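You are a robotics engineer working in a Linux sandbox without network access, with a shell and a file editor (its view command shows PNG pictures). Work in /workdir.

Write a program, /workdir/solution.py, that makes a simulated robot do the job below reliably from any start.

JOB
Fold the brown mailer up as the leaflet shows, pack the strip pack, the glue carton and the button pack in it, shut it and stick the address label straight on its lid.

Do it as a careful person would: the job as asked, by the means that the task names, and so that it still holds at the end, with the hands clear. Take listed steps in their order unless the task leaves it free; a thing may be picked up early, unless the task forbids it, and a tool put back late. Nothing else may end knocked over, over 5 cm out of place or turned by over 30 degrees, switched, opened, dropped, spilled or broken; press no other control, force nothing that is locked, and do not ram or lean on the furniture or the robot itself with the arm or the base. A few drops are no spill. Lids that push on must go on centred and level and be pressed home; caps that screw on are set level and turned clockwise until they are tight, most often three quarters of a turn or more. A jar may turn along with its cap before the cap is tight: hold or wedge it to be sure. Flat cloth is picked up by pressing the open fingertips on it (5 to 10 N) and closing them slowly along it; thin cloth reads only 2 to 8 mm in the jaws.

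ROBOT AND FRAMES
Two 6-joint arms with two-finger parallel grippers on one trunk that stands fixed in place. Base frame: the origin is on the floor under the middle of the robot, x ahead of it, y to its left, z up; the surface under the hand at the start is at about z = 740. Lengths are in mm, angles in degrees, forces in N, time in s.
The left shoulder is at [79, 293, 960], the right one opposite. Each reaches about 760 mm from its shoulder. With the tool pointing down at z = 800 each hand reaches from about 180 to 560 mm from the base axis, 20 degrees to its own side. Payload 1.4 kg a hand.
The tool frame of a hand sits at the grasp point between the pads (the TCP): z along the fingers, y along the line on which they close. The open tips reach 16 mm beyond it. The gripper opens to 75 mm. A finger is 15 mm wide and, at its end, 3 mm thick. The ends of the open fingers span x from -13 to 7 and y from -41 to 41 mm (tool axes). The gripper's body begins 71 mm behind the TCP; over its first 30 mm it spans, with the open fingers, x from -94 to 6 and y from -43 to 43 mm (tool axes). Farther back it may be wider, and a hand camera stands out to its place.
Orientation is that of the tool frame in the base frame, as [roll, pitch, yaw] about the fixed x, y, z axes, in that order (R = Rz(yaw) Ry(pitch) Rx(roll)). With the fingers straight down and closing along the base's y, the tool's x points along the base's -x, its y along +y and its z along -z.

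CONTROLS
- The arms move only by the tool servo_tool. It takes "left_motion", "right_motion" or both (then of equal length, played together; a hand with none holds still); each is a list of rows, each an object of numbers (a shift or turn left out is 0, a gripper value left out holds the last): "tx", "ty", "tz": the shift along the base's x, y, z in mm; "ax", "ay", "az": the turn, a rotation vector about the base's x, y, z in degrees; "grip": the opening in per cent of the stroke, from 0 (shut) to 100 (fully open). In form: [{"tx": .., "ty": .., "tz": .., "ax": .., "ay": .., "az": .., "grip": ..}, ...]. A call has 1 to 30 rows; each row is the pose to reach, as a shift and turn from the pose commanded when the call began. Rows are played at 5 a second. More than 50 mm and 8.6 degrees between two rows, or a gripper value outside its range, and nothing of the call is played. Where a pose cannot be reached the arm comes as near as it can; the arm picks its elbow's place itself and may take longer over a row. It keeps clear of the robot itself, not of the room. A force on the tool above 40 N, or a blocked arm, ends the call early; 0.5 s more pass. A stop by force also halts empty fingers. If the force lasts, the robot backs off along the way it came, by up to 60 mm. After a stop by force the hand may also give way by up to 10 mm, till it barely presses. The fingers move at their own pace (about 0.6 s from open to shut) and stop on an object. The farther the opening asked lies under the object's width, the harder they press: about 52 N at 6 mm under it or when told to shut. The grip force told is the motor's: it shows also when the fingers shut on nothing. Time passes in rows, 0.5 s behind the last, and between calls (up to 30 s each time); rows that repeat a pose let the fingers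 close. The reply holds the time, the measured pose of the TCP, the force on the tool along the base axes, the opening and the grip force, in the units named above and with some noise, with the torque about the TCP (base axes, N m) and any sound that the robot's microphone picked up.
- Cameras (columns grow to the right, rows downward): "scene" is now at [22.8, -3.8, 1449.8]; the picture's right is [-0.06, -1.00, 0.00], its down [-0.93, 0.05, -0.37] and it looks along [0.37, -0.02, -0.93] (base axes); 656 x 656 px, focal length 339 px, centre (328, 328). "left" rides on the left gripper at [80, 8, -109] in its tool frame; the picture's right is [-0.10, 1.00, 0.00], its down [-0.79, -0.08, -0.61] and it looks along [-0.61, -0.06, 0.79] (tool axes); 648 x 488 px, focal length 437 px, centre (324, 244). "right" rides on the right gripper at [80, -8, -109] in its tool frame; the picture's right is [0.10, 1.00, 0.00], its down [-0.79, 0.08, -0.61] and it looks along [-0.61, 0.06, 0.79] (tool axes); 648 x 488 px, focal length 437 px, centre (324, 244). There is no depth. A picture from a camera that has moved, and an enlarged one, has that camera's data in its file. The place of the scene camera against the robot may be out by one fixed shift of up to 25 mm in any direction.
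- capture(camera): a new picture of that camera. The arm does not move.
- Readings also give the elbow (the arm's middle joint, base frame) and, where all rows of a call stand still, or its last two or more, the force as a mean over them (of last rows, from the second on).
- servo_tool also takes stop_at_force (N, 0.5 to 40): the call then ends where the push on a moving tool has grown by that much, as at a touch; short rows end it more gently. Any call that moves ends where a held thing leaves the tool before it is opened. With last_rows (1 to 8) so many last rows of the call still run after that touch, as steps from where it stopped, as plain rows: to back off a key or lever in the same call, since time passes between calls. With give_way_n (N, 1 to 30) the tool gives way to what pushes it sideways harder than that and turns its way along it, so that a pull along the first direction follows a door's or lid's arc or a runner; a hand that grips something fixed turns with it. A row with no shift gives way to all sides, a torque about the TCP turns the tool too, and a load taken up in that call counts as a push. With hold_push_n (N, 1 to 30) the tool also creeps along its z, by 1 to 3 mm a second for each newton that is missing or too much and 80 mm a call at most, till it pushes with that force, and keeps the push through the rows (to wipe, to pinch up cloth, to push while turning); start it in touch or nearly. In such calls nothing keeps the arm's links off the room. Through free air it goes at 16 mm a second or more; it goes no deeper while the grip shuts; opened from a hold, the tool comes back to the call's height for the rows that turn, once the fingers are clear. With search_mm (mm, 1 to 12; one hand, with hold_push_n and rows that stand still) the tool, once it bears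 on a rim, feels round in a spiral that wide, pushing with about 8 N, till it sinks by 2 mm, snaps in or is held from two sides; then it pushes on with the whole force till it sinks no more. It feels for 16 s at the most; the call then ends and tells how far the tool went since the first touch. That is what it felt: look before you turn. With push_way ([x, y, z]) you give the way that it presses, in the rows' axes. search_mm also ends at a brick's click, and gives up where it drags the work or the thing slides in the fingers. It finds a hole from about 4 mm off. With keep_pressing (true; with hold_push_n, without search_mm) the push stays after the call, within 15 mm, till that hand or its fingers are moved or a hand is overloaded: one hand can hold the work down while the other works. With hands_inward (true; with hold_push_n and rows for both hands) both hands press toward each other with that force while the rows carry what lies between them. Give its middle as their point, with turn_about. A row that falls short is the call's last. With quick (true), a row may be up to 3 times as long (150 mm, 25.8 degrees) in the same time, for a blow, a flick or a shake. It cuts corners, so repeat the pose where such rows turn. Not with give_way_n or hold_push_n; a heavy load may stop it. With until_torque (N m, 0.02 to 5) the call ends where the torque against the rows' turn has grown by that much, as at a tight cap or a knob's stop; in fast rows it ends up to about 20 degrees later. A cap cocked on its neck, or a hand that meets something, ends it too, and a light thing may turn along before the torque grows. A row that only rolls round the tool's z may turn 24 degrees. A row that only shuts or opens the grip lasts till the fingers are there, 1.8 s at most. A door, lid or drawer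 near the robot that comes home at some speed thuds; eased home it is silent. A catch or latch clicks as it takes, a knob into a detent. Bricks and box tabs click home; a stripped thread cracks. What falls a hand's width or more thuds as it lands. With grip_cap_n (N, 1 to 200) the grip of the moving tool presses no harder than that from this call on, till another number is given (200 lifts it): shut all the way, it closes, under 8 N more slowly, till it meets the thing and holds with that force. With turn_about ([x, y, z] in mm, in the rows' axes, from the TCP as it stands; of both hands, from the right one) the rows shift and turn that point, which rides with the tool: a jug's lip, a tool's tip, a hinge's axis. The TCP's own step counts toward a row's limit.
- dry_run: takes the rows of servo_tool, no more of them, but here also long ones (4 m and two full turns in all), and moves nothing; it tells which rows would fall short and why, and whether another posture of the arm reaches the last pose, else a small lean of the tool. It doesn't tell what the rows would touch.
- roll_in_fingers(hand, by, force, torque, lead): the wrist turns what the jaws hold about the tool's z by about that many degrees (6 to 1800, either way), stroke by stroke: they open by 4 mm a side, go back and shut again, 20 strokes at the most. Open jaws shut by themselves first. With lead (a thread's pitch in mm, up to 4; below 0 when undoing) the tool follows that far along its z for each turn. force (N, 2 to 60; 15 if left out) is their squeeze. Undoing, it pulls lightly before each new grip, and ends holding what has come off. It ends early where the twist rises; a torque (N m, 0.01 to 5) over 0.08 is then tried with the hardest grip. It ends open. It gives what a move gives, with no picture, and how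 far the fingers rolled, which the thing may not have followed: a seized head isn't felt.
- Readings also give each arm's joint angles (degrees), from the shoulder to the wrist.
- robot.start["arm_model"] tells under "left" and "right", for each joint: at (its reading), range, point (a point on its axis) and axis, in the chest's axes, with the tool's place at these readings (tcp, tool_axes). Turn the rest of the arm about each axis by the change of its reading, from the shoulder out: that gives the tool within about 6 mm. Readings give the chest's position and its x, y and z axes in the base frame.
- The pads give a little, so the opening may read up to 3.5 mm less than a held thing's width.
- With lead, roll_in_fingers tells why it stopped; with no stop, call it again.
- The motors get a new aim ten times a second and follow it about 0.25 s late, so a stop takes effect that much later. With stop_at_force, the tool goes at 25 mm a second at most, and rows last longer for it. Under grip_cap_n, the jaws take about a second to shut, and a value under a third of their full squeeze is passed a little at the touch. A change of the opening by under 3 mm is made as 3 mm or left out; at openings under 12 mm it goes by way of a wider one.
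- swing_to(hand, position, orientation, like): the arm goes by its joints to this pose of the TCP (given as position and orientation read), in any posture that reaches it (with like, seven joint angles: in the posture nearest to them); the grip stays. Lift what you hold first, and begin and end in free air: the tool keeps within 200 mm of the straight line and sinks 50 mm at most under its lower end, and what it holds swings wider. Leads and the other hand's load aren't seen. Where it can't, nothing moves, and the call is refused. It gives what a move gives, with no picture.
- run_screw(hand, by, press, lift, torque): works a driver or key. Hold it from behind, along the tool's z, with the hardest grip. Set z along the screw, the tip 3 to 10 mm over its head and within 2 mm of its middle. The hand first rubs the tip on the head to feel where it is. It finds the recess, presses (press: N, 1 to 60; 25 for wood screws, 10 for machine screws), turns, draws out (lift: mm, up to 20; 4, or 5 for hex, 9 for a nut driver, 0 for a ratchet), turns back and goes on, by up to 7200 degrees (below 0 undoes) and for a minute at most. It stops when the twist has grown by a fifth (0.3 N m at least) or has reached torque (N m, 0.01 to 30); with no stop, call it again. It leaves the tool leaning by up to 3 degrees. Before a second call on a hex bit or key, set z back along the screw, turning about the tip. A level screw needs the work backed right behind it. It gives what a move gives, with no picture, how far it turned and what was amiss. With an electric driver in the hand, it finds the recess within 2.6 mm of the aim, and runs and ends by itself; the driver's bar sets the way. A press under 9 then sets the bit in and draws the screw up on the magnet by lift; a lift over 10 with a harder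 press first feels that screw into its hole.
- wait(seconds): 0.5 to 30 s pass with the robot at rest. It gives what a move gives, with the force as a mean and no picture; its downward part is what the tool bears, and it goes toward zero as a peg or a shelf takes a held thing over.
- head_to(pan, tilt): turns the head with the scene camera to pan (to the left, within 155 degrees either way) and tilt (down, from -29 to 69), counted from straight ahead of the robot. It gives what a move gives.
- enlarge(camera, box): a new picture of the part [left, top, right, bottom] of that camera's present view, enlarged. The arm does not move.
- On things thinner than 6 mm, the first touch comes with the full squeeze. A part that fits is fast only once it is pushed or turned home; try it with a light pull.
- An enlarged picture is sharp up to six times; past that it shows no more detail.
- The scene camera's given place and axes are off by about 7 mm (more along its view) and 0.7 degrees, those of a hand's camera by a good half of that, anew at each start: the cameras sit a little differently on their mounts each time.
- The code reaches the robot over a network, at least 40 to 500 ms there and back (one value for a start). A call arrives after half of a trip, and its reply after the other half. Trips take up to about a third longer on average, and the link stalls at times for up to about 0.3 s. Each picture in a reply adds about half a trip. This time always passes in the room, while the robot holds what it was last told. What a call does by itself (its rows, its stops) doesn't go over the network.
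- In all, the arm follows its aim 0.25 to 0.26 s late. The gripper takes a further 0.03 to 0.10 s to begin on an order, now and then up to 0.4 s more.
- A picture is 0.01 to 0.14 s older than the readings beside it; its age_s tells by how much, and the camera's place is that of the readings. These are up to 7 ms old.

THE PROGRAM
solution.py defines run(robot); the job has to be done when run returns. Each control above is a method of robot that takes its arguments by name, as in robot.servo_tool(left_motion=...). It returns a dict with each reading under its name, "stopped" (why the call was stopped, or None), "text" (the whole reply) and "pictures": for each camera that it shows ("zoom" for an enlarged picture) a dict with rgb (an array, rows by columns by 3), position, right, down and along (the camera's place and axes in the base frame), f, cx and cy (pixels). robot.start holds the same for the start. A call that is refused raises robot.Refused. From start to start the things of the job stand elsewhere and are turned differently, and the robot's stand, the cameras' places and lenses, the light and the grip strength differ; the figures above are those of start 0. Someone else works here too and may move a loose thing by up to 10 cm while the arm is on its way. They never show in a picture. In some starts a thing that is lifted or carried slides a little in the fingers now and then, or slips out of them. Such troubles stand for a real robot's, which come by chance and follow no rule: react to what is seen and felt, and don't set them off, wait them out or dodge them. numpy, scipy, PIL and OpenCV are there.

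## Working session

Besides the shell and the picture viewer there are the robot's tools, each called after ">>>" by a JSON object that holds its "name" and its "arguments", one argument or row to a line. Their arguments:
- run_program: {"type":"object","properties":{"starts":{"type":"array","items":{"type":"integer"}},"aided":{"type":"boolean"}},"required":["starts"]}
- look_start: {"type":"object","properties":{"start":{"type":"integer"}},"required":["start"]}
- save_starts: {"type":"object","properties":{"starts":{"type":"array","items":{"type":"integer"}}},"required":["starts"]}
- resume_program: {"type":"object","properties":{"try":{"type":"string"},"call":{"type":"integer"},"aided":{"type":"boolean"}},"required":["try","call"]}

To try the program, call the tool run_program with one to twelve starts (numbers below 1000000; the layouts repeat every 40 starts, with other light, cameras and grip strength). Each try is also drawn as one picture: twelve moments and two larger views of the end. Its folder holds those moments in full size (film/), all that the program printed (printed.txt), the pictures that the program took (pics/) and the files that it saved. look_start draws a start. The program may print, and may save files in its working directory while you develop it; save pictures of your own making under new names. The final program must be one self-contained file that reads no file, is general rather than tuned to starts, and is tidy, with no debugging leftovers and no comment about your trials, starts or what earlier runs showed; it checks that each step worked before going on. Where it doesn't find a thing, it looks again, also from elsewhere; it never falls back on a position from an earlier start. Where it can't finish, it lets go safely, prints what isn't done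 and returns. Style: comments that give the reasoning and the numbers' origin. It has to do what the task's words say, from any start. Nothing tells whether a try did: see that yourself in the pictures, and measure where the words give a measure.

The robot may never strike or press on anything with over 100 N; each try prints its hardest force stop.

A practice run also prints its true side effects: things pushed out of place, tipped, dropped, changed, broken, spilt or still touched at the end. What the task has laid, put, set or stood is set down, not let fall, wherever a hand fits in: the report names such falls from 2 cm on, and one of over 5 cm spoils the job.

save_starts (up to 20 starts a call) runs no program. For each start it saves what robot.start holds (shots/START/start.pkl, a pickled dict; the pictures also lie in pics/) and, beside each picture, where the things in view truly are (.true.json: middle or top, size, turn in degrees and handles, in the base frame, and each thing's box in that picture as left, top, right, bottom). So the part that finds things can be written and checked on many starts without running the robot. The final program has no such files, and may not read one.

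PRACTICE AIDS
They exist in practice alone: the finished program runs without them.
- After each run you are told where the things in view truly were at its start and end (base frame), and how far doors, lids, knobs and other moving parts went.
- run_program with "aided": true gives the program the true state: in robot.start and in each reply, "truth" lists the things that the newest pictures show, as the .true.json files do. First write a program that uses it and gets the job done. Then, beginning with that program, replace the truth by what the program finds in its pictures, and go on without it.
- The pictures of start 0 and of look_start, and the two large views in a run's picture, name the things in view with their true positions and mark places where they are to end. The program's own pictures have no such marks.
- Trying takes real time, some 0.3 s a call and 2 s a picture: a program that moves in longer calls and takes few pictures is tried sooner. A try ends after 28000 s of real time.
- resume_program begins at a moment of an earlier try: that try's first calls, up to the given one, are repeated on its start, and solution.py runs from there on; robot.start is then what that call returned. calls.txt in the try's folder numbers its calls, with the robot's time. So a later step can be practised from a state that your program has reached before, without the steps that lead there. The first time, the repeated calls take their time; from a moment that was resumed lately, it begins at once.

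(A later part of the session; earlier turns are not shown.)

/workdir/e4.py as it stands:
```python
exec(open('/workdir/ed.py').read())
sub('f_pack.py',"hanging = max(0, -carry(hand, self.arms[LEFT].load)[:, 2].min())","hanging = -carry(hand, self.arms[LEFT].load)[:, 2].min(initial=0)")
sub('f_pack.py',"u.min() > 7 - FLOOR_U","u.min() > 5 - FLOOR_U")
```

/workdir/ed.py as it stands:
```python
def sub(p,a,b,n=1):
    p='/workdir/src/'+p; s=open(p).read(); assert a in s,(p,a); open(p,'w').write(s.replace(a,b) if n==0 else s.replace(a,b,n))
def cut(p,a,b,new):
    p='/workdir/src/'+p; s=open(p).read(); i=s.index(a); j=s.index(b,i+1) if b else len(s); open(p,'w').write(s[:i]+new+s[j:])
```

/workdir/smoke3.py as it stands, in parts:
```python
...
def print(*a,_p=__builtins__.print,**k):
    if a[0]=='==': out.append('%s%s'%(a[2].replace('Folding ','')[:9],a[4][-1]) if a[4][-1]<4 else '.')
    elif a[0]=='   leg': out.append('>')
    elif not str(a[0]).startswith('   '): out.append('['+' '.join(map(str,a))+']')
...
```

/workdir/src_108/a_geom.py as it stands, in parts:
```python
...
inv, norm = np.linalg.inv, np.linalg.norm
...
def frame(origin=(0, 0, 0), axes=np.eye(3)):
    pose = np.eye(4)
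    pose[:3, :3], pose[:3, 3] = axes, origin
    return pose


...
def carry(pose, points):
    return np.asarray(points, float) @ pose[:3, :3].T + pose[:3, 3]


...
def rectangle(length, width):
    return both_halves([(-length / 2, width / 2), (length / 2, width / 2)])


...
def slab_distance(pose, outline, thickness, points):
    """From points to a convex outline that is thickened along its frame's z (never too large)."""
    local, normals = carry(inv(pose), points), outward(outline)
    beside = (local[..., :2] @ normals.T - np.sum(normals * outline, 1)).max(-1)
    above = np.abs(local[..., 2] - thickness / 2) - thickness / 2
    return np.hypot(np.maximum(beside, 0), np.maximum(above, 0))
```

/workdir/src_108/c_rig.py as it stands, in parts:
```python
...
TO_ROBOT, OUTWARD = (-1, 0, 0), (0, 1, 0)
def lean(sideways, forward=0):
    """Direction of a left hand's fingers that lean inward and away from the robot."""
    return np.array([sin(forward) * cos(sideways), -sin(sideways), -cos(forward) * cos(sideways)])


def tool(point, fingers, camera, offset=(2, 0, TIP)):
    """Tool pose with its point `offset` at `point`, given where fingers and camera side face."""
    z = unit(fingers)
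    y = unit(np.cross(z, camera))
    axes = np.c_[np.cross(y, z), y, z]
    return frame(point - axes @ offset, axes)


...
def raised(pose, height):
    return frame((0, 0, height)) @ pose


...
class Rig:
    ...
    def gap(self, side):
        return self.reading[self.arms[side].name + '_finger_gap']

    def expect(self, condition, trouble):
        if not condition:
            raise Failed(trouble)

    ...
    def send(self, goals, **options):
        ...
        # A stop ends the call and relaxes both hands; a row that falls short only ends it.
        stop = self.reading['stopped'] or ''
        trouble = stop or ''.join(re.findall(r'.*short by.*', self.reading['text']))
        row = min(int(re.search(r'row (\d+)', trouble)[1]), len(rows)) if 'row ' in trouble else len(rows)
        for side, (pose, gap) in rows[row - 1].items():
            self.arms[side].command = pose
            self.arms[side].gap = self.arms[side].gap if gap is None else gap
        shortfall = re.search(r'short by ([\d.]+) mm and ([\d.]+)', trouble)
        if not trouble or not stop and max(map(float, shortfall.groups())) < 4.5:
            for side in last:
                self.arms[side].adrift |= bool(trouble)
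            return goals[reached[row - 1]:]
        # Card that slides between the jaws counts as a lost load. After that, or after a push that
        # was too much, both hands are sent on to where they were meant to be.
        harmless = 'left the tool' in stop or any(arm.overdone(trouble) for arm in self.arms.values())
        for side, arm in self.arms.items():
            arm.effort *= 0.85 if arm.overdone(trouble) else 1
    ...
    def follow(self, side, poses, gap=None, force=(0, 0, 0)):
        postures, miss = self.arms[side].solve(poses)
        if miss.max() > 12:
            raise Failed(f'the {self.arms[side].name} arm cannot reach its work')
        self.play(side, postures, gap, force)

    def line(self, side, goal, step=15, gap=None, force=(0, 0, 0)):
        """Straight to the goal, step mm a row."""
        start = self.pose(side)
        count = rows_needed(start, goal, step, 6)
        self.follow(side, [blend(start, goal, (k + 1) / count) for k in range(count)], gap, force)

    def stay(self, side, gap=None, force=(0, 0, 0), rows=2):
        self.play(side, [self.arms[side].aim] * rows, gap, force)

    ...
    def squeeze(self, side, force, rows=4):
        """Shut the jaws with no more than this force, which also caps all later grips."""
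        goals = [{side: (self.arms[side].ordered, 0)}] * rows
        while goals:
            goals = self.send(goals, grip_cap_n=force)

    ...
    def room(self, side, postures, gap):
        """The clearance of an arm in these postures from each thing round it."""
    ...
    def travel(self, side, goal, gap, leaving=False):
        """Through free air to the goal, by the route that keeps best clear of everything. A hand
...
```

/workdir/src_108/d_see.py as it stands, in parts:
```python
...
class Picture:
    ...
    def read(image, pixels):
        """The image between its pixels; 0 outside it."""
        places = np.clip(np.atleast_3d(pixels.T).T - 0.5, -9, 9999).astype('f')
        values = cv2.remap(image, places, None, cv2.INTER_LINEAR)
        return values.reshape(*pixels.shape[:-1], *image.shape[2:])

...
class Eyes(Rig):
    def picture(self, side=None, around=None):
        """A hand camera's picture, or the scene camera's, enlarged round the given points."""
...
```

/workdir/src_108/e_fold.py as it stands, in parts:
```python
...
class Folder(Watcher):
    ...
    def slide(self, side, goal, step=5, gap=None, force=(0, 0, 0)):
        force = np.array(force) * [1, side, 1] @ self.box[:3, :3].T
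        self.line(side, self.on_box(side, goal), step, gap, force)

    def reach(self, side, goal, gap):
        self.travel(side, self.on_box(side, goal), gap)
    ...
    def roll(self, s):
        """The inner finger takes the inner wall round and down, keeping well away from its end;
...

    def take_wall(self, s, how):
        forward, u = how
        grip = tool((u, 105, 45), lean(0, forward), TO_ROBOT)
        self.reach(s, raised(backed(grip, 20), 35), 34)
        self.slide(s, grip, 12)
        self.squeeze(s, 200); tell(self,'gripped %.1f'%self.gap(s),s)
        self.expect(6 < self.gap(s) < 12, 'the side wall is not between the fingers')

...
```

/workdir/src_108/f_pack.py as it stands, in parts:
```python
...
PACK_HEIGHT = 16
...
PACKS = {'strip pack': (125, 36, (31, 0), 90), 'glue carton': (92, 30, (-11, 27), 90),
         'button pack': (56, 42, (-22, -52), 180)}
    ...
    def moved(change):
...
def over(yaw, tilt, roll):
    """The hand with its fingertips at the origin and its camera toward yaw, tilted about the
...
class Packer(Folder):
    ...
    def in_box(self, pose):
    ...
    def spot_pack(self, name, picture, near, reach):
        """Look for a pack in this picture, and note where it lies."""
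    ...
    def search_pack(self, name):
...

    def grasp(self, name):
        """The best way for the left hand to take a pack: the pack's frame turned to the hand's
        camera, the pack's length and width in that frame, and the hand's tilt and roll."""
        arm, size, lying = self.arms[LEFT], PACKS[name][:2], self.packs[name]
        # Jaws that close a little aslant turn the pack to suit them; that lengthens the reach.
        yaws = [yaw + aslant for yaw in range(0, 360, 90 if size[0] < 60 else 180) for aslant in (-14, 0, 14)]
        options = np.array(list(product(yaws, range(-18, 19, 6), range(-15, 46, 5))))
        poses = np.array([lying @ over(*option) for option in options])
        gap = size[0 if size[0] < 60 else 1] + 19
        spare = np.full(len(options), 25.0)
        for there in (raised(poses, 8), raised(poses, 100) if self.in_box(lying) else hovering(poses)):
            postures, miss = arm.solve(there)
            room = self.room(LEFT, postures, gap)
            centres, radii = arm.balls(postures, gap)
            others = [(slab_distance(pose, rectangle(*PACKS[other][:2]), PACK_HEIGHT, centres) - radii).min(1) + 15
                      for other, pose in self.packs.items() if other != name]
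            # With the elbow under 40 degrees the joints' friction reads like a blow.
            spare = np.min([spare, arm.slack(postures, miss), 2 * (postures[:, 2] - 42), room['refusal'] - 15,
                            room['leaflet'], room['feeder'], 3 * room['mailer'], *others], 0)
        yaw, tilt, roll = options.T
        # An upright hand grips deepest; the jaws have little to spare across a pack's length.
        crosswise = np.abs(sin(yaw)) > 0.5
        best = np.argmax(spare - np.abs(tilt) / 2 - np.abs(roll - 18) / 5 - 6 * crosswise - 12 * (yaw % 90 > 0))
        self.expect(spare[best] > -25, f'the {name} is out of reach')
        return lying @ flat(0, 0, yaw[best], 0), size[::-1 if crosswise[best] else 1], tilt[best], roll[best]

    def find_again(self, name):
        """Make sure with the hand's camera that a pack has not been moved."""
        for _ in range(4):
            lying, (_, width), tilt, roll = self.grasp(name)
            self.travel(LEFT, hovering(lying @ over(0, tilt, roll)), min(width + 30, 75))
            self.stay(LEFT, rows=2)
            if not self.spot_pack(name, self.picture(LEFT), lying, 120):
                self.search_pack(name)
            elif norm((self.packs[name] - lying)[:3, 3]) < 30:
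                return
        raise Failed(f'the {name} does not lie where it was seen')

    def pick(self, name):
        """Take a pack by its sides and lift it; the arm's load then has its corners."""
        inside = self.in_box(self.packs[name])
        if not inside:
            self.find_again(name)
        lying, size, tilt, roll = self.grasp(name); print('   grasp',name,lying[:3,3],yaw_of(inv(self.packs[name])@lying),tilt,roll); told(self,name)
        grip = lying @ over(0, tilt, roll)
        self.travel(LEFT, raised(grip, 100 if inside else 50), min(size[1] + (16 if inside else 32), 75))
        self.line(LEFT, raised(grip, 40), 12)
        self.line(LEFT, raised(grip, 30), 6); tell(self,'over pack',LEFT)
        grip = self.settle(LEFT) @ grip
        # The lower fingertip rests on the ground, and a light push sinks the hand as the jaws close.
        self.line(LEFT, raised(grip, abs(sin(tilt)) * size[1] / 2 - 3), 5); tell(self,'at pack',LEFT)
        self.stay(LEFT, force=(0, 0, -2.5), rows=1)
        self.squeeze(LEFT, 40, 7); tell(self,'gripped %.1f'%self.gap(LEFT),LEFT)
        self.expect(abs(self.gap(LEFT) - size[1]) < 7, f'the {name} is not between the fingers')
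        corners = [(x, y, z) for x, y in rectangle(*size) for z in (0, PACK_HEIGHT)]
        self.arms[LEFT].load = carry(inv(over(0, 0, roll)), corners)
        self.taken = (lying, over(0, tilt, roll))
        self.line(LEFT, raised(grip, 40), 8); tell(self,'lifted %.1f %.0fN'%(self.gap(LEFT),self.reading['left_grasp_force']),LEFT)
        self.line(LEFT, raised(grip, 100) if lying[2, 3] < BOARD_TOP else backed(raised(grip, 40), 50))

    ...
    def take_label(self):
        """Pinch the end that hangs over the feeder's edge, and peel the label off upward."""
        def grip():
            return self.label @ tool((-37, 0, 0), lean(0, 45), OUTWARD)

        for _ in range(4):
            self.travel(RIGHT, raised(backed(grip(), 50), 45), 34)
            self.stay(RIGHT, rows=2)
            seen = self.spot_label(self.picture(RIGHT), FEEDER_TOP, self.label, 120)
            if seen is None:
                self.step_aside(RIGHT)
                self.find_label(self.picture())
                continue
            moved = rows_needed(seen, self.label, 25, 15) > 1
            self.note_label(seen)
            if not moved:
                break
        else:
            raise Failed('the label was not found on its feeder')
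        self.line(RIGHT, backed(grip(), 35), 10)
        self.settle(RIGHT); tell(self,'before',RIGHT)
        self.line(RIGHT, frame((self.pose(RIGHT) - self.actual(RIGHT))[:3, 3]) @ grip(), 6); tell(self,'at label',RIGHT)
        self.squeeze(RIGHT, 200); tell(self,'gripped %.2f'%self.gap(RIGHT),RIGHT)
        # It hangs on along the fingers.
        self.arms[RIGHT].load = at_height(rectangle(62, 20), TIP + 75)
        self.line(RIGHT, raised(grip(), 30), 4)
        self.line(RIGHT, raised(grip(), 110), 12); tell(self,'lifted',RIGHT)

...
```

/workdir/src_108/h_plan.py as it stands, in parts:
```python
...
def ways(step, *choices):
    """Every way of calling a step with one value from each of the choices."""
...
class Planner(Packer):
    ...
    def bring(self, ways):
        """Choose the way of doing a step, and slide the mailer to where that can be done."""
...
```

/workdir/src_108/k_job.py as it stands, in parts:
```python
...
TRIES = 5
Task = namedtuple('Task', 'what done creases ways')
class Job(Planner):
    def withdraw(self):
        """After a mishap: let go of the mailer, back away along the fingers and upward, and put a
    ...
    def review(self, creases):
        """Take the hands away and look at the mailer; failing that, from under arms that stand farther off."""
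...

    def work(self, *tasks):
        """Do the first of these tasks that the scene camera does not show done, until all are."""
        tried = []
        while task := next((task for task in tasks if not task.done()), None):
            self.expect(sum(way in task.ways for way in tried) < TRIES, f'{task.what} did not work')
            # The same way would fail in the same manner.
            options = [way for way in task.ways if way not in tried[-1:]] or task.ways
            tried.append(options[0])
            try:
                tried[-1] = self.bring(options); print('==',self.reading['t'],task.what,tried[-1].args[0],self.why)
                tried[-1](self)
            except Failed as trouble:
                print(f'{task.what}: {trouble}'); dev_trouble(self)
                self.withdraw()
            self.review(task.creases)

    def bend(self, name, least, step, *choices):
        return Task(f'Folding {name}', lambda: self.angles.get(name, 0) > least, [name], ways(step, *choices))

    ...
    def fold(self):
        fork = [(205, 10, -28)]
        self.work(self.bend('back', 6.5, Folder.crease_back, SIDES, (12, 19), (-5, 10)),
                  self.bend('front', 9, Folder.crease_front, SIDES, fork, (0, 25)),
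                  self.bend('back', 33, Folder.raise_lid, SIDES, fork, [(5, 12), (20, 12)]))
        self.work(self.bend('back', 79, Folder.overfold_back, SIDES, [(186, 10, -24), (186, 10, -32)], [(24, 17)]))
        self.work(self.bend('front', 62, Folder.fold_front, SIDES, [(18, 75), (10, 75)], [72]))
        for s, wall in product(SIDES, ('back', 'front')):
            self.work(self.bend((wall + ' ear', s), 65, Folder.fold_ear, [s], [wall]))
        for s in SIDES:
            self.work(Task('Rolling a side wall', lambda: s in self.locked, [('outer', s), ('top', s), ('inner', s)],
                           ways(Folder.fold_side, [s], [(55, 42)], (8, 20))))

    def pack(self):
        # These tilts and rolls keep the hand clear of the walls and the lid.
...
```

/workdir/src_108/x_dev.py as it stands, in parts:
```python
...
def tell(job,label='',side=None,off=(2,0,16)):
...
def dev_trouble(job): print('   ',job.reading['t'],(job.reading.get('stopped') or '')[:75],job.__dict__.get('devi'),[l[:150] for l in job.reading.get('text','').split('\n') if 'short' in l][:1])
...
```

```bash
cd /workdir; cat > e5.py <<'E'
exec(open('/workdir/ed.py').read())
sub('c_rig.py',"shortfall.groups())) < 4.5","shortfall.groups())) < 7")
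sub('f_pack.py',"""        def grip():
            return self.label @ tool((-37, 0, 0), lean(0, 45), OUTWARD)
""","""        def grip(shut=0):
            # The stiff end swings up about the feeder's edge as the jaws close; the hand goes with it.
            return self.label @ tool((-37 + 7 * shut, 0, 11 * shut), lean(0, 45), OUTWARD)
""")
sub('f_pack.py',"""        self.squeeze(RIGHT, 200); tell(self,'gripped %.2f'%self.gap(RIGHT),RIGHT)
""","""        shares = np.linspace(0, 1, 7)[1:]
        self.follow(RIGHT, [grip(share) for share in shares], 34 * (1 - shares)); tell(self,'closing %.2f'%self.gap(RIGHT),RIGHT)
        self.squeeze(RIGHT, 200); tell(self,'gripped %.2f'%self.gap(RIGHT),RIGHT)
""")
sub('f_pack.py',"""        self.line(RIGHT, raised(grip(), 30), 4)
        self.line(RIGHT, raised(grip(), 110), 12)""","""        self.line(RIGHT, raised(grip(1), 20), 4)
        self.line(RIGHT, raised(grip(1), 100), 12)""")
cut('f_pack.py',"    def grasp(self, name):","        arm, size, lying",
'''    def from_packs(self, name, points):
        """The distance of these points from the other packs."""
        return np.min([slab_distance(pose, rectangle(*PACKS[other][:2]), PACK_HEIGHT, points)
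                       for other, pose in self.packs.items() if other != name], 0)

    def grasp(self, name):
        """The best way for the left hand to take a pack: the pack's frame turned to the hand's
        camera, the pack's length and width in that frame, and the hand's tilt and roll."""
''')
cut('f_pack.py',"            others = [(slab_distance","            # With the elbow",
'''            packs = (self.from_packs(name, centres) - radii).min(1)
''')
sub('f_pack.py',"3 * room['mailer'], *others], 0)","3 * room['mailer'], packs + 15], 0)")
sub('f_pack.py',"spare - np.abs(tilt) / 2 - np.abs(roll - 18) / 5 - 6 * crosswise - 12 * (yaw % 90 > 0)","spare - tilt ** 2 / 20 - np.abs(roll - 18) / 5 - 6 * crosswise - 10 * (yaw % 90 > 0)")
sub('f_pack.py',"""            if not self.spot_pack(name, self.picture(LEFT), lying, 120):
                self.search_pack(name)
            elif norm((self.packs[name] - lying)[:3, 3]) < 30:
                return
""","""            picture = self.picture(LEFT)
            seen = [other for other, pose in self.packs.items()
                    if not self.in_box(pose) and self.spot_pack(other, picture, pose, 120)]
            if name not in seen:
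                self.search_pack(name)
            elif norm((self.packs[name] - lying)[:3, 3]) < 30:
                return
""")
sub('f_pack.py','''        """Make sure with the hand's camera that a pack has not been moved."""''','''        """Make sure with the hand's camera that a pack and its neighbours have not been moved."""''')
sub('f_pack.py',"""        grip = lying @ over(0, tilt, roll)
        self.travel(LEFT, raised(grip, 100 if inside else 50), min(size[1] + (16 if inside else 32), 75))
""","""        left, right = (self.finger_room(name, lying, side * size[1] / 2, (8 if inside else 16) + side * tilt / 4)
                       for side in (1, -1))
        grip = lying @ frame((0, (left - right) / 2, 0)) @ over(0, tilt, roll)
        self.travel(LEFT, raised(grip, 100 if inside else 50), min(size[1] + left + right, 75)); tell(self,'room %.0f %.0f'%(left,right))
""")
sub('f_pack.py',"    def pick(self, name):",'''    def finger_room(self, name, lying, edge, most):
        """How far from this edge of a pack a finger comes down: midway to a neighbour. A tilted
        hand's lower finger is kept nearer, so that it meets the pack first."""
        beside = carry(lying, [[(x, edge + np.sign(edge) * out, 8) for x in (-14, -4, 6)] for out in range(45)])
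        free = np.argmax([*(self.from_packs(name, beside).min(1) < 1), True])
        return np.clip(free / 2 - 1.5, 2, most)

    def pick(self, name):''')
sub('e_fold.py',"    def take_wall(self, s, how):",'''    def press_wall(self, s):
        """Until both sides are locked, front and back wall lean out, and their ears keep the first
        side's ridge a millimetre or two high."""
        astride = self.astride(94, 14, 22)
        self.reach(s, raised(astride, 80), 22)
        self.slide(s, astride, 10); tell(self,'astride',s)
        self.stay(s, force=[(0, 0, -min(8 * row, 25)) for row in range(1, 13)], rows=12); tell(self,'home',s)
        self.stay(s, rows=1)
        self.slide(s, raised(astride, 80), 10); tell(self,'out',s)

    def take_wall(self, s, how):''')
sub('k_job.py',"""                           ways(Folder.fold_side, [s], [(55, 42)], (8, 20))))
""","""                           ways(Folder.fold_side, [s], [(55, 42)], (8, 20))))
        self.attempt(Task('Pressing the first side wall down', None, [], []), ways(Folder.press_wall, self.locked[:1]))
""")
cut('k_job.py',"    def work(self, *tasks):","    def bend(",
'''    def attempt(self, what, options, creases=()):
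        """Do a step in the best of these ways, and look at what has come of it. Returns that way."""
        way = options[0]
        try:
            way = self.bring(options); print('==',self.reading['t'],what,way.args[0],self.why)
            way(self)
        except Failed as trouble:
            print(f'{what}: {trouble}'); dev_trouble(self)
            self.withdraw()
        self.review(creases)
        return way

    def work(self, *tasks):
        """Do the first of these tasks that the scene camera does not show done, until all are."""
        tried = []
        while task := next((task for task in tasks if not task.done()), None):
            self.expect(sum(way in task.ways for way in tried) < TRIES, f'{task.what} did not work')
            # The same way would fail in the same manner.
            options = [way for way in task.ways if way not in tried[-1:]] or task.ways
            tried.append(self.attempt(task.what, options, task.creases))

''')
sub('k_job.py',"self.attempt(Task('Pressing the first side wall down', None, [], []), ways(Folder.press_wall, self.locked[:1]))","self.attempt('Pressing the first side wall down', ways(Folder.press_wall, self.locked[:1]))")
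E
python3 e5.py; sh mk.sh f1; (python3 smoke3.py 6 > v/s12.txt 2>&1 &) ; python3 t44.py | cut -c1-200; cat v/s12.txt
```

```text
3 butto [557. 458.] yaw-101 t0 r20 J3=54 sl[93. 65.]
7 strip [677. 385.] yaw140 t-6 r45 J3=53 sl[ 88. 146.]
15 strip [672. 358.] yaw117 t-18 r40 J3=54 sl[92. 99.]
16 strip [655. 573.] yaw-175 t-6 r45 J3=52 sl[ 86. 191.]
21 strip [659. 387.] yaw-97 t18 r40 J3=52 sl[85. 72.]
24 strip [630. 622.] yaw-166 t-6 r45 J3=53 sl[ 89. 196.]
36 strip [617. 342.] yaw-89 t12 r20 J3=54 sl[80. 61.]
37 butto [644. 519.] yaw179 t0 r40 J3=54 sl[ 92. 181.]
38 strip [732. 330.] yaw141 t-18 r45 J3=45 sl[ 65. 169.]
6 71s > . . . . . > . > . > . . > Rolling a3 > . . P . . . C > . > . . > . L . .
```

>>> {"name": "run_program", "arguments": {
  "starts": [65,67,68,69,71,73,74,75,77,79,110,93],
  "aided": true
}}

```text
start 65: the program ran to its end; ended at 1703 s after 753 calls; force stops 0; side effects: none; picture: runs/109_start65/film.png
truly, at the start (base frame, mm): brown mailer middle [358.0, -11.0, 741.0], turned -70.0 degrees; strip pack middle [495.0, 413.0, 757.0], turned 20.0 degrees; brown mailer inside top [362.0, -9.0, 743.0], turned -70.0 degrees; glue carton middle [521.0, 343.0, 757.0], turned 20.0 degrees; button pack middle [547.0, 273.0, 757.0], turned 20.0 degrees; address label middle [423.0, -471.0, 815.0], turned -75.0 degrees; brown mailer front wall middle [262.0, -46.0, 741.0], turned to 0.0 degrees (shut 90.0, open 0.0); brown mailer right front ear middle [309.0, -173.0, 741.0], turned to -0.0 degrees (shut 90.0, open 0.0); brown mailer left front ear middle [216.0, 81.0, 741.0], turned to -0.0 degrees (shut 90.0, open 0.0); brown mailer right outer wall middle [408.0, -147.0, 741.0], turned to 0.0 degrees (shut 90.0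, open 0.0); brown mailer right wall top middle [422.0, -184.0, 741.0], turned to 0.0 degrees (shut 90.0, open 0.0); brown mailer left outer wall middle [308.0, 125.0, 741.0], turned to 0.0 degrees (shut 90.0, open 0.0); brown mailer back wall middle [455.0, 25.0, 741.0], turned to -0.0 degrees (shut 90.0, open 0.0); brown mailer right inner wall middle [436.0, -221.0, 741.0], turned to 0.0 degrees (shut 90.0, open 0.0); brown mailer left wall top middle [294.0, 163.0, 741.0], turned to 0.0 degrees (shut 90.0, open 0.0); brown mailer right back ear middle [500.0, -102.0, 741.0], turned to 0.0 degrees (shut 90.0, open 0.0)
truly, at the end (base frame, mm): brown mailer middle [429.0, -18.0, 741.0], turned -70.0 degrees; button pack middle [425.0, -74.0, 751.0], turned 20.0 degrees; address label middle [434.0, -39.0, 814.0], turned -70.0 degrees; label feeder middle [455.0, -463.0, 777.0], turned -75.0 degrees; order picking board middle [521.0, 343.0, 744.0], turned 20.0 degrees; brown mailer right front ear middle [430.0, -129.0, 777.0], turned to 89.6 degrees (shut 90.0, open 0.0); brown mailer right wall top middle [464.0, -117.0, 815.0], turned to 87.8 degrees (shut 90.0, open 0.0); brown mailer right outer wall middle [465.0, -120.0, 778.0], turned to 89.6 degrees (shut 90.0, open 0.0); brown mailer right inner wall middle [463.0, -113.0, 779.0], turned to 91.6 degrees (shut 90.0, open 0.0); brown mailer left wall top middle [394.0, 81.0, 815.0], turned to 87.7 degrees (shut 90.0, open 0.0); brown mailer right lid wing middle [460.0, -103.0, 785.0], turned to 103.0 degrees (shut 90.0, open 0.0); brown mailer left outer wall middle [392.0, 84.0, 778.0], turned to 89.6 degrees (shut 90.0, open 0.0); brown mailer left inner wall middle [395.0, 78.0, 779.0], turned to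 91.7 degrees (shut 90.0, open 0.0); brown mailer left front ear middle [359.0, 69.0, 777.0], turned to 89.6 degrees (shut 90.0, open 0.0); brown mailer left lid wing middle [399.0, 69.0, 785.0], turned to 100.5 degrees (shut 90.0, open 0.0); brown mailer front wall middle [366.0, -40.0, 778.0], turned to 89.4 degrees (shut 90.0, open 0.0)
truly, parts that move: brown mailer front wall turns from 90 (shut) to 0 (open) degrees: 0 at the start, 0 to 121.1 on the way, 89.4 at the end; brown mailer right front ear turns from 90 (shut) to 0 (open) degrees: -0 at the start, -1.1 to 159.7 on the way, 89.6 at the end; brown mailer left front ear turns from 90 (shut) to 0 (open) degrees: -0 at the start, -0 to 154.7 on the way, 89.6 at the end; brown mailer right outer wall turns from 90 (shut) to 0 (open) degrees: 0 at the start, -1.6 to 90.3 on the way, 89.6 at the end; brown mailer right wall top turns from 90 (shut) to 0 (open) degrees: 0 at the start, -0.2 to 99.8 on the way, 87.8 at the end; brown mailer left outer wall turns from 90 (shut) to 0 (open) degrees: 0 at the start, -0.3 to 90.4 on the way, 89.6 at the end; brown mailer back wall turns from 90 (shut) to 0 (open) degrees: -0 at the start, -0 to 145.7 on the way, 90.6 at the end; brown mailer right inner wall turns from 90 (shut) to 0 (open) degrees: 0 at the start, -0.1 to 104.2 on the way, 91.6 at the end
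label [ -3.8 -22. ] -0.6763834402598168
label [ -2.2 -22. ] -0.7421340049987868
ALL DONE
cpu 279 mem 258

start 67: the program ran to its end; ended at 1686 s after 713 calls; force stops 0; side effects: none; picture: runs/109_start67/film.png
truly, at the start (base frame, mm): brown mailer middle [329.0, -49.0, 741.0], turned -74.0 degrees; strip pack middle [460.0, 345.0, 757.0], turned 128.0 degrees; brown mailer inside top [333.0, -48.0, 743.0], turned -74.0 degrees; glue carton middle [519.0, 390.0, 757.0], turned 128.0 degrees; button pack middle [579.0, 436.0, 757.0], turned 128.0 degrees; address label middle [393.0, -409.0, 815.0], turned -91.0 degrees; brown mailer front wall middle [230.0, -78.0, 741.0], turned to 0.0 degrees (shut 90.0, open 0.0); brown mailer left front ear middle [193.0, 52.0, 741.0], turned to -0.0 degrees (shut 90.0, open 0.0); brown mailer left outer wall middle [288.0, 90.0, 741.0], turned to 0.0 degrees (shut 90.0, open 0.0); brown mailer back wall middle [428.0, -21.0, 741.0], turned to -0.0 degrees (shut 90.0, open 0.0); brown mailer right front ear middle [269.0, -208.0, 741.0], turned to -0.0 degrees (shut 90.0, open 0.0); brown mailer left wall top middle [277.0, 128.0, 741.0], turned to 0.0 degrees (shut 90.0, open 0.0); brown mailer right outer wall middle [369.0, -189.0, 741.0], turned to 0.0 degrees (shut 90.0, open 0.0); brown mailer left back ear middle [389.0, 109.0, 741.0], turned to 0.0 degrees (shut 90.0, open 0.0); brown mailer left inner wall middle [266.0, 166.0, 741.0], turned to 0.0 degrees (shut 90.0, open 0.0); brown mailer right wall top middle [380.0, -227.0, 741.0], turned to 0.0 degrees (shut 90.0, open 0.0)
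truly, at the end (base frame, mm): brown mailer middle [437.0, -17.0, 741.0], turned -68.0 degrees; button pack middle [432.0, -75.0, 751.0], turned -159.0 degrees; address label middle [441.0, -39.0, 814.0], turned -69.0 degrees; label feeder middle [426.0, -409.0, 777.0], turned -91.0 degrees; order picking board middle [520.0, 391.0, 744.0], turned 128.0 degrees; brown mailer right front ear middle [442.0, -129.0, 777.0], turned to 89.6 degrees (shut 90.0, open 0.0); brown mailer right wall top middle [477.0, -115.0, 814.0], turned to 91.2 degrees (shut 90.0, open 0.0); brown mailer right outer wall middle [478.0, -118.0, 778.0], turned to 89.6 degrees (shut 90.0, open 0.0); brown mailer left wall top middle [398.0, 80.0, 815.0], turned to 87.8 degrees (shut 90.0, open 0.0); brown mailer right inner wall middle [475.0, -111.0, 778.0], turned to 88.2 degrees (shut 90.0, open 0.0); brown mailer right lid wing middle [474.0, -107.0, 785.0], turned to 91.2 degrees (shut 90.0, open 0.0); brown mailer left outer wall middle [397.0, 83.0, 778.0], turned to 89.6 degrees (shut 90.0, open 0.0); brown mailer left inner wall middle [400.0, 77.0, 779.0], turned to 91.6 degrees (shut 90.0, open 0.0); brown mailer left lid wing middle [404.0, 69.0, 785.0], turned to 99.4 degrees (shut 90.0, open 0.0); brown mailer left front ear middle [364.0, 67.0, 777.0], turned to 89.6 degrees (shut 90.0, open 0.0); brown mailer front wall middle [375.0, -42.0, 778.0], turned to 89.4 degrees (shut 90.0, open 0.0)
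truly, parts that move: brown mailer front wall turns from 90 (shut) to 0 (open) degrees: 0 at the start, 0 to 117.8 on the way, 89.4 at the end; brown mailer left front ear turns from 90 (shut) to 0 (open) degrees: -0 at the start, -0 to 159.3 on the way, 89.6 at the end; brown mailer left outer wall turns from 90 (shut) to 0 (open) degrees: 0 at the start, -0.4 to 90.4 on the way, 89.6 at the end; brown mailer back wall turns from 90 (shut) to 0 (open) degrees: -0 at the start, -0 to 145.1 on the way, 90.9 at the end; brown mailer right front ear turns from 90 (shut) to 0 (open) degrees: -0 at the start, -0.9 to 158.9 on the way, 89.6 at the end; brown mailer left wall top turns from 90 (shut) to 0 (open) degrees: 0 at the start, -1 to 91.3 on the way, 87.8 at the end; brown mailer right outer wall turns from 90 (shut) to 0 (open) degrees: 0 at the start, -3.3 to 90.3 on the way, 89.6 at the end; brown mailer left back ear turns from 90 (shut) to 0 (open) degrees: 0 at the start, -8.8 to 153.6 on the way, 89.6 at the end
label [ -4.2 -21.2] -0.9012212798450636
label [ -4.1 -21.2] -0.9113914773850192
ALL DONE
cpu 293 mem 254

start 68: the program ran to its end; ended at 1908 s after 826 calls; force stops 1, the hardest at 40 N; side effects: none; picture: runs/109_start68/film.png
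truly, at the start (base frame, mm): brown mailer middle [346.0, 84.0, 741.0], turned -72.0 degrees; strip pack middle [448.0, 555.0, 757.0], turned -54.0 degrees; brown mailer inside top [350.0, 86.0, 743.0], turned -72.0 degrees; glue carton middle [387.0, 511.0, 757.0], turned -54.0 degrees; button pack middle [326.0, 467.0, 757.0], turned -54.0 degrees; address label middle [415.0, -237.0, 815.0], turned -94.0 degrees; brown mailer front wall middle [249.0, 53.0, 741.0], turned to 0.0 degrees (shut 90.0, open 0.0); brown mailer left inner wall middle [278.0, 298.0, 741.0], turned to 0.0 degrees (shut 90.0, open 0.0); brown mailer right front ear middle [291.0, -75.0, 741.0], turned to -0.0 degrees (shut 90.0, open 0.0); brown mailer left wall top middle [290.0, 260.0, 741.0], turned to 0.0 degrees (shut 90.0, open 0.0); order picking board middle [387.0, 511.0, 744.0], turned -54.0 degrees; brown mailer right outer wall middle [391.0, -54.0, 741.0], turned to 0.0 degrees (shut 90.0, open 0.0); brown mailer left outer wall middle [302.0, 222.0, 741.0], turned to 0.0 degrees (shut 90.0, open 0.0); brown mailer left front ear middle [208.0, 182.0, 741.0], turned to -0.0 degrees (shut 90.0, open 0.0); brown mailer left back ear middle [402.0, 244.0, 741.0], turned to 0.0 degrees (shut 90.0, open 0.0); brown mailer right wall top middle [403.0, -92.0, 741.0], turned to 0.0 degrees (shut 90.0, open 0.0)
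truly, at the end (base frame, mm): brown mailer middle [446.0, 26.0, 741.0], turned -71.0 degrees; button pack middle [441.0, -30.0, 751.0], turned 19.0 degrees; address label middle [455.0, 1.0, 814.0], turned -72.0 degrees; order picking board middle [387.0, 514.0, 744.0], turned -55.0 degrees; label feeder middle [448.0, -239.0, 777.0], turned -94.0 degrees; brown mailer left wall top middle [413.0, 126.0, 815.0], turned to 87.4 degrees (shut 90.0, open 0.0); brown mailer left outer wall middle [411.0, 129.0, 778.0], turned to 89.6 degrees (shut 90.0, open 0.0); brown mailer left inner wall middle [414.0, 122.0, 779.0], turned to 92.0 degrees (shut 90.0, open 0.0); brown mailer left front ear middle [378.0, 114.0, 777.0], turned to 89.6 degrees (shut 90.0, open 0.0); brown mailer left lid wing middle [418.0, 114.0, 785.0], turned to 99.4 degrees (shut 90.0, open 0.0); brown mailer right front ear middle [446.0, -85.0, 777.0], turned to 89.6 degrees (shut 90.0, open 0.0); brown mailer right wall top middle [480.0, -73.0, 815.0], turned to 90.0 degrees (shut 90.0, open 0.0); brown mailer right outer wall middle [481.0, -76.0, 778.0], turned to 89.6 degrees (shut 90.0, open 0.0); brown mailer right inner wall middle [479.0, -70.0, 779.0], turned to 89.4 degrees (shut 90.0, open 0.0); brown mailer right lid wing middle [477.0, -61.0, 785.0], turned to 99.4 degrees (shut 90.0, open 0.0); brown mailer lid middle [447.0, 27.0, 812.0], turned to 91.5 degrees (shut 90.0, open 0.0)
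truly, parts that move: brown mailer front wall turns from 90 (shut) to 0 (open) degrees: 0 at the start, 0 to 118.8 on the way, 89.4 at the end; brown mailer left inner wall turns from 90 (shut) to 0 (open) degrees: 0 at the start, -0.4 to 111.3 on the way, 92 at the end; brown mailer right front ear turns from 90 (shut) to 0 (open) degrees: -0 at the start, -1 to 153 on the way, 89.6 at the end; brown mailer left wall top turns from 90 (shut) to 0 (open) degrees: 0 at the start, -1.1 to 98 on the way, 87.4 at the end; brown mailer right outer wall turns from 90 (shut) to 0 (open) degrees: 0 at the start, -2.1 to 90.3 on the way, 89.6 at the end; brown mailer left outer wall turns from 90 (shut) to 0 (open) degrees: 0 at the start, -0.1 to 90.4 on the way, 89.6 at the end; brown mailer left front ear turns from 90 (shut) to 0 (open) degrees: -0 at the start, -0 to 158.2 on the way, 89.6 at the end; brown mailer left back ear turns from 90 (shut) to 0 (open) degrees: 0 at the start, -20.4 to 155.5 on the way, 89.6 at the end
label [ -2.1 -27.3] -1.2705004942260836
label [ -2.1 -27.3] -1.2950278146082173
ALL DONE
cpu 294 mem 238

start 69: the program ran to its end; ended at 2077 s after 772 calls; force stops 0; side effects: none; picture: runs/109_start69/film.png
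truly, at the start (base frame, mm): brown mailer middle [366.0, 72.0, 741.0], turned -107.0 degrees; strip pack middle [438.0, 413.0, 757.0], turned 142.0 degrees; brown mailer inside top [369.0, 70.0, 743.0], turned -107.0 degrees; glue carton middle [485.0, 472.0, 757.0], turned 142.0 degrees; button pack middle [531.0, 531.0, 757.0], turned 142.0 degrees; address label middle [423.0, -287.0, 815.0], turned -97.0 degrees; brown mailer right front ear middle [228.0, -27.0, 741.0], turned to -0.0 degrees (shut 90.0, open 0.0); brown mailer right outer wall middle [322.0, -67.0, 741.0], turned to 0.0 degrees (shut 90.0, open 0.0); brown mailer right wall top middle [311.0, -105.0, 741.0], turned to 0.0 degrees (shut 90.0, open 0.0); brown mailer front wall middle [267.0, 102.0, 741.0], turned to 0.0 degrees (shut 90.0, open 0.0); brown mailer right inner wall middle [299.0, -142.0, 741.0], turned to 0.0 degrees (shut 90.0, open 0.0); brown mailer right back ear middle [423.0, -88.0, 741.0], turned to 0.0 degrees (shut 90.0, open 0.0); brown mailer back wall middle [464.0, 41.0, 741.0], turned to -0.0 degrees (shut 90.0, open 0.0); brown mailer left front ear middle [309.0, 231.0, 741.0], turned to -0.0 degrees (shut 90.0, open 0.0); brown mailer left outer wall middle [409.0, 210.0, 741.0], turned to 0.0 degrees (shut 90.0, open 0.0); brown mailer right lid wing middle [524.0, -108.0, 741.0], turned to 0.0 degrees (shut 90.0, open 0.0)
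truly, at the end (base frame, mm): brown mailer middle [429.0, 21.0, 741.0], turned -72.0 degrees; button pack middle [427.0, -35.0, 751.0], turned -162.0 degrees; address label middle [433.0, -2.0, 814.0], turned -72.0 degrees; label feeder middle [456.0, -291.0, 777.0], turned -97.0 degrees; order picking board middle [485.0, 473.0, 744.0], turned 142.0 degrees; brown mailer left wall top middle [397.0, 122.0, 815.0], turned to 88.6 degrees (shut 90.0, open 0.0); brown mailer left outer wall middle [396.0, 125.0, 778.0], turned to 89.6 degrees (shut 90.0, open 0.0); brown mailer left inner wall middle [398.0, 118.0, 779.0], turned to 90.8 degrees (shut 90.0, open 0.0); brown mailer left front ear middle [362.0, 111.0, 777.0], turned to 89.6 degrees (shut 90.0, open 0.0); brown mailer left lid wing middle [402.0, 110.0, 785.0], turned to 100.4 degrees (shut 90.0, open 0.0); brown mailer right front ear middle [426.0, -90.0, 777.0], turned to 89.6 degrees (shut 90.0, open 0.0); brown mailer right wall top middle [461.0, -79.0, 815.0], turned to 89.7 degrees (shut 90.0, open 0.0); brown mailer right outer wall middle [462.0, -82.0, 778.0], turned to 89.6 degrees (shut 90.0, open 0.0); brown mailer right inner wall middle [460.0, -75.0, 779.0], turned to 89.7 degrees (shut 90.0, open 0.0); brown mailer right lid wing middle [458.0, -66.0, 785.0], turned to 100.4 degrees (shut 90.0, open 0.0); brown mailer lid middle [430.0, 22.0, 812.0], turned to 91.4 degrees (shut 90.0, open 0.0)
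truly, parts that move: brown mailer right front ear turns from 90 (shut) to 0 (open) degrees: -0 at the start, -1.2 to 172 on the way, 89.6 at the end; brown mailer right outer wall turns from 90 (shut) to 0 (open) degrees: 0 at the start, -4.2 to 90.4 on the way, 89.6 at the end; brown mailer right wall top turns from 90 (shut) to 0 (open) degrees: 0 at the start, -0.7 to 99.2 on the way, 89.7 at the end; brown mailer front wall turns from 90 (shut) to 0 (open) degrees: 0 at the start, 0 to 109.3 on the way, 89.4 at the end; brown mailer right inner wall turns from 90 (shut) to 0 (open) degrees: 0 at the start, -0.4 to 109 on the way, 89.7 at the end; brown mailer right back ear turns from 90 (shut) to 0 (open) degrees: 0 at the start, -23.2 to 158 on the way, 89.6 at the end; brown mailer back wall turns from 90 (shut) to 0 (open) degrees: -0 at the start, -0 to 146 on the way, 90.6 at the end; brown mailer left front ear turns from 90 (shut) to 0 (open) degrees: -0 at the start, -0 to 159 on the way, 89.6 at the end
label [ -4.9 -23.6] -0.48098436354018853
label [ -5.1 -23.5] -0.4750816310330081
ALL DONE
cpu 309 mem 237

start 71: the program ran to its end; ended at 1765 s after 692 calls; force stops 0; side effects: none; picture: runs/109_start71/film.png
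truly, at the start (base frame, mm): brown mailer middle [373.0, -42.0, 741.0], turned -84.0 degrees; strip pack middle [429.0, 397.0, 757.0], turned 125.0 degrees; brown mailer inside top [377.0, -41.0, 743.0], turned -84.0 degrees; glue carton middle [491.0, 440.0, 757.0], turned 125.0 degrees; button pack middle [552.0, 483.0, 757.0], turned 125.0 degrees; address label middle [398.0, -364.0, 815.0], turned -85.0 degrees; label feeder middle [431.0, -361.0, 777.0], turned -85.0 degrees; brown mailer right inner wall middle [394.0, -265.0, 741.0], turned to 0.0 degrees (shut 90.0, open 0.0); brown mailer right wall top middle [391.0, -226.0, 741.0], turned to 0.0 degrees (shut 90.0, open 0.0); brown mailer right front ear middle [284.0, -186.0, 741.0], turned to -0.0 degrees (shut 90.0, open 0.0); brown mailer right outer wall middle [387.0, -186.0, 741.0], turned to 0.0 degrees (shut 90.0, open 0.0); order picking board middle [491.0, 440.0, 744.0], turned 125.0 degrees; brown mailer right back ear middle [487.0, -166.0, 741.0], turned to 0.0 degrees (shut 90.0, open 0.0); brown mailer front wall middle [270.0, -52.0, 741.0], turned to 0.0 degrees (shut 90.0, open 0.0); brown mailer right lid wing middle [589.0, -146.0, 741.0], turned to 0.0 degrees (shut 90.0, open 0.0)
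truly, at the end (base frame, mm): brown mailer middle [419.0, -63.0, 741.0], turned -75.0 degrees; button pack middle [418.0, -119.0, 751.0], turned -165.0 degrees; address label middle [422.0, -87.0, 814.0], turned -76.0 degrees; label feeder middle [431.0, -361.0, 777.0], turned -85.0 degrees; order picking board middle [492.0, 441.0, 744.0], turned 125.0 degrees; brown mailer right front ear middle [411.0, -174.0, 777.0], turned to 89.6 degrees (shut 90.0, open 0.0); brown mailer right wall top middle [446.0, -164.0, 814.0], turned to 92.2 degrees (shut 90.0, open 0.0); brown mailer right outer wall middle [447.0, -167.0, 778.0], turned to 89.6 degrees (shut 90.0, open 0.0); brown mailer right inner wall middle [445.0, -161.0, 778.0], turned to 87.2 degrees (shut 90.0, open 0.0); brown mailer right lid wing middle [444.0, -151.0, 785.0], turned to 100.1 degrees (shut 90.0, open 0.0); brown mailer front wall middle [354.0, -80.0, 778.0], turned to 89.4 degrees (shut 90.0, open 0.0); brown mailer tuck flap middle [357.0, -79.0, 777.0], turned to 88.1 degrees (shut 90.0, open 0.0); brown mailer lid middle [420.0, -62.0, 812.0], turned to 91.5 degrees (shut 90.0, open 0.0); brown mailer left wall top middle [391.0, 39.0, 815.0], turned to 88.4 degrees (shut 90.0, open 0.0); brown mailer left outer wall middle [391.0, 42.0, 778.0], turned to 89.6 degrees (shut 90.0, open 0.0); brown mailer left front ear middle [356.0, 29.0, 777.0], turned to 89.6 degrees (shut 90.0, open 0.0)
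truly, parts that move: brown mailer right inner wall turns from 90 (shut) to 0 (open) degrees: 0 at the start, -0.2 to 107.1 on the way, 87.2 at the end; brown mailer right wall top turns from 90 (shut) to 0 (open) degrees: 0 at the start, 0 to 99.7 on the way, 92.2 at the end; brown mailer right front ear turns from 90 (shut) to 0 (open) degrees: -0 at the start, -0.9 to 169.5 on the way, 89.6 at the end; brown mailer right outer wall turns from 90 (shut) to 0 (open) degrees: 0 at the start, -0.1 to 90.4 on the way, 89.6 at the end; brown mailer right back ear turns from 90 (shut) to 0 (open) degrees: 0 at the start, -9.4 to 153 on the way, 89.6 at the end; brown mailer front wall turns from 90 (shut) to 0 (open) degrees: 0 at the start, 0 to 122.1 on the way, 89.4 at the end; brown mailer right lid wing turns from 90 (shut) to 0 (open) degrees: 0 at the start, 0 to 172 on the way, 100.1 at the end; brown mailer left back ear turns from 90 (shut) to 0 (open) degrees: 0 at the start, -21.7 to 153.5 on the way, 89.6 at the end
label [ -4.6 -23.8] -1.2611948927606211
label [ -2.4 -23.8] -1.2822368414544258
ALL DONE
cpu 284 mem 254

start 73: the program ran to its end; ended at 1720 s after 732 calls; force stops 0; side effects: none; picture: runs/109_start73/film.png
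truly, at the start (base frame, mm): brown mailer middle [343.0, 22.0, 741.0], turned -100.0 degrees; strip pack middle [408.0, 454.0, 757.0], turned 113.0 degrees; brown mailer inside top [347.0, 21.0, 743.0], turned -100.0 degrees; glue carton middle [477.0, 483.0, 757.0], turned 113.0 degrees; button pack middle [546.0, 513.0, 757.0], turned 113.0 degrees; address label middle [380.0, -321.0, 815.0], turned -70.0 degrees; brown mailer front wall middle [242.0, 40.0, 741.0], turned to 0.0 degrees (shut 90.0, open 0.0); brown mailer right front ear middle [220.0, -94.0, 741.0], turned to -0.0 degrees (shut 90.0, open 0.0); brown mailer right outer wall middle [318.0, -121.0, 741.0], turned to 0.0 degrees (shut 90.0, open 0.0); brown mailer left front ear middle [266.0, 172.0, 741.0], turned to -0.0 degrees (shut 90.0, open 0.0); brown mailer back wall middle [445.0, 4.0, 741.0], turned to -0.0 degrees (shut 90.0, open 0.0); brown mailer left outer wall middle [368.0, 165.0, 741.0], turned to 0.0 degrees (shut 90.0, open 0.0); brown mailer right wall top middle [311.0, -160.0, 741.0], turned to 0.0 degrees (shut 90.0, open 0.0); brown mailer right back ear middle [420.0, -129.0, 741.0], turned to 0.0 degrees (shut 90.0, open 0.0); brown mailer left wall top middle [375.0, 204.0, 741.0], turned to 0.0 degrees (shut 90.0, open 0.0); brown mailer right inner wall middle [305.0, -199.0, 741.0], turned to 0.0 degrees (shut 90.0, open 0.0)
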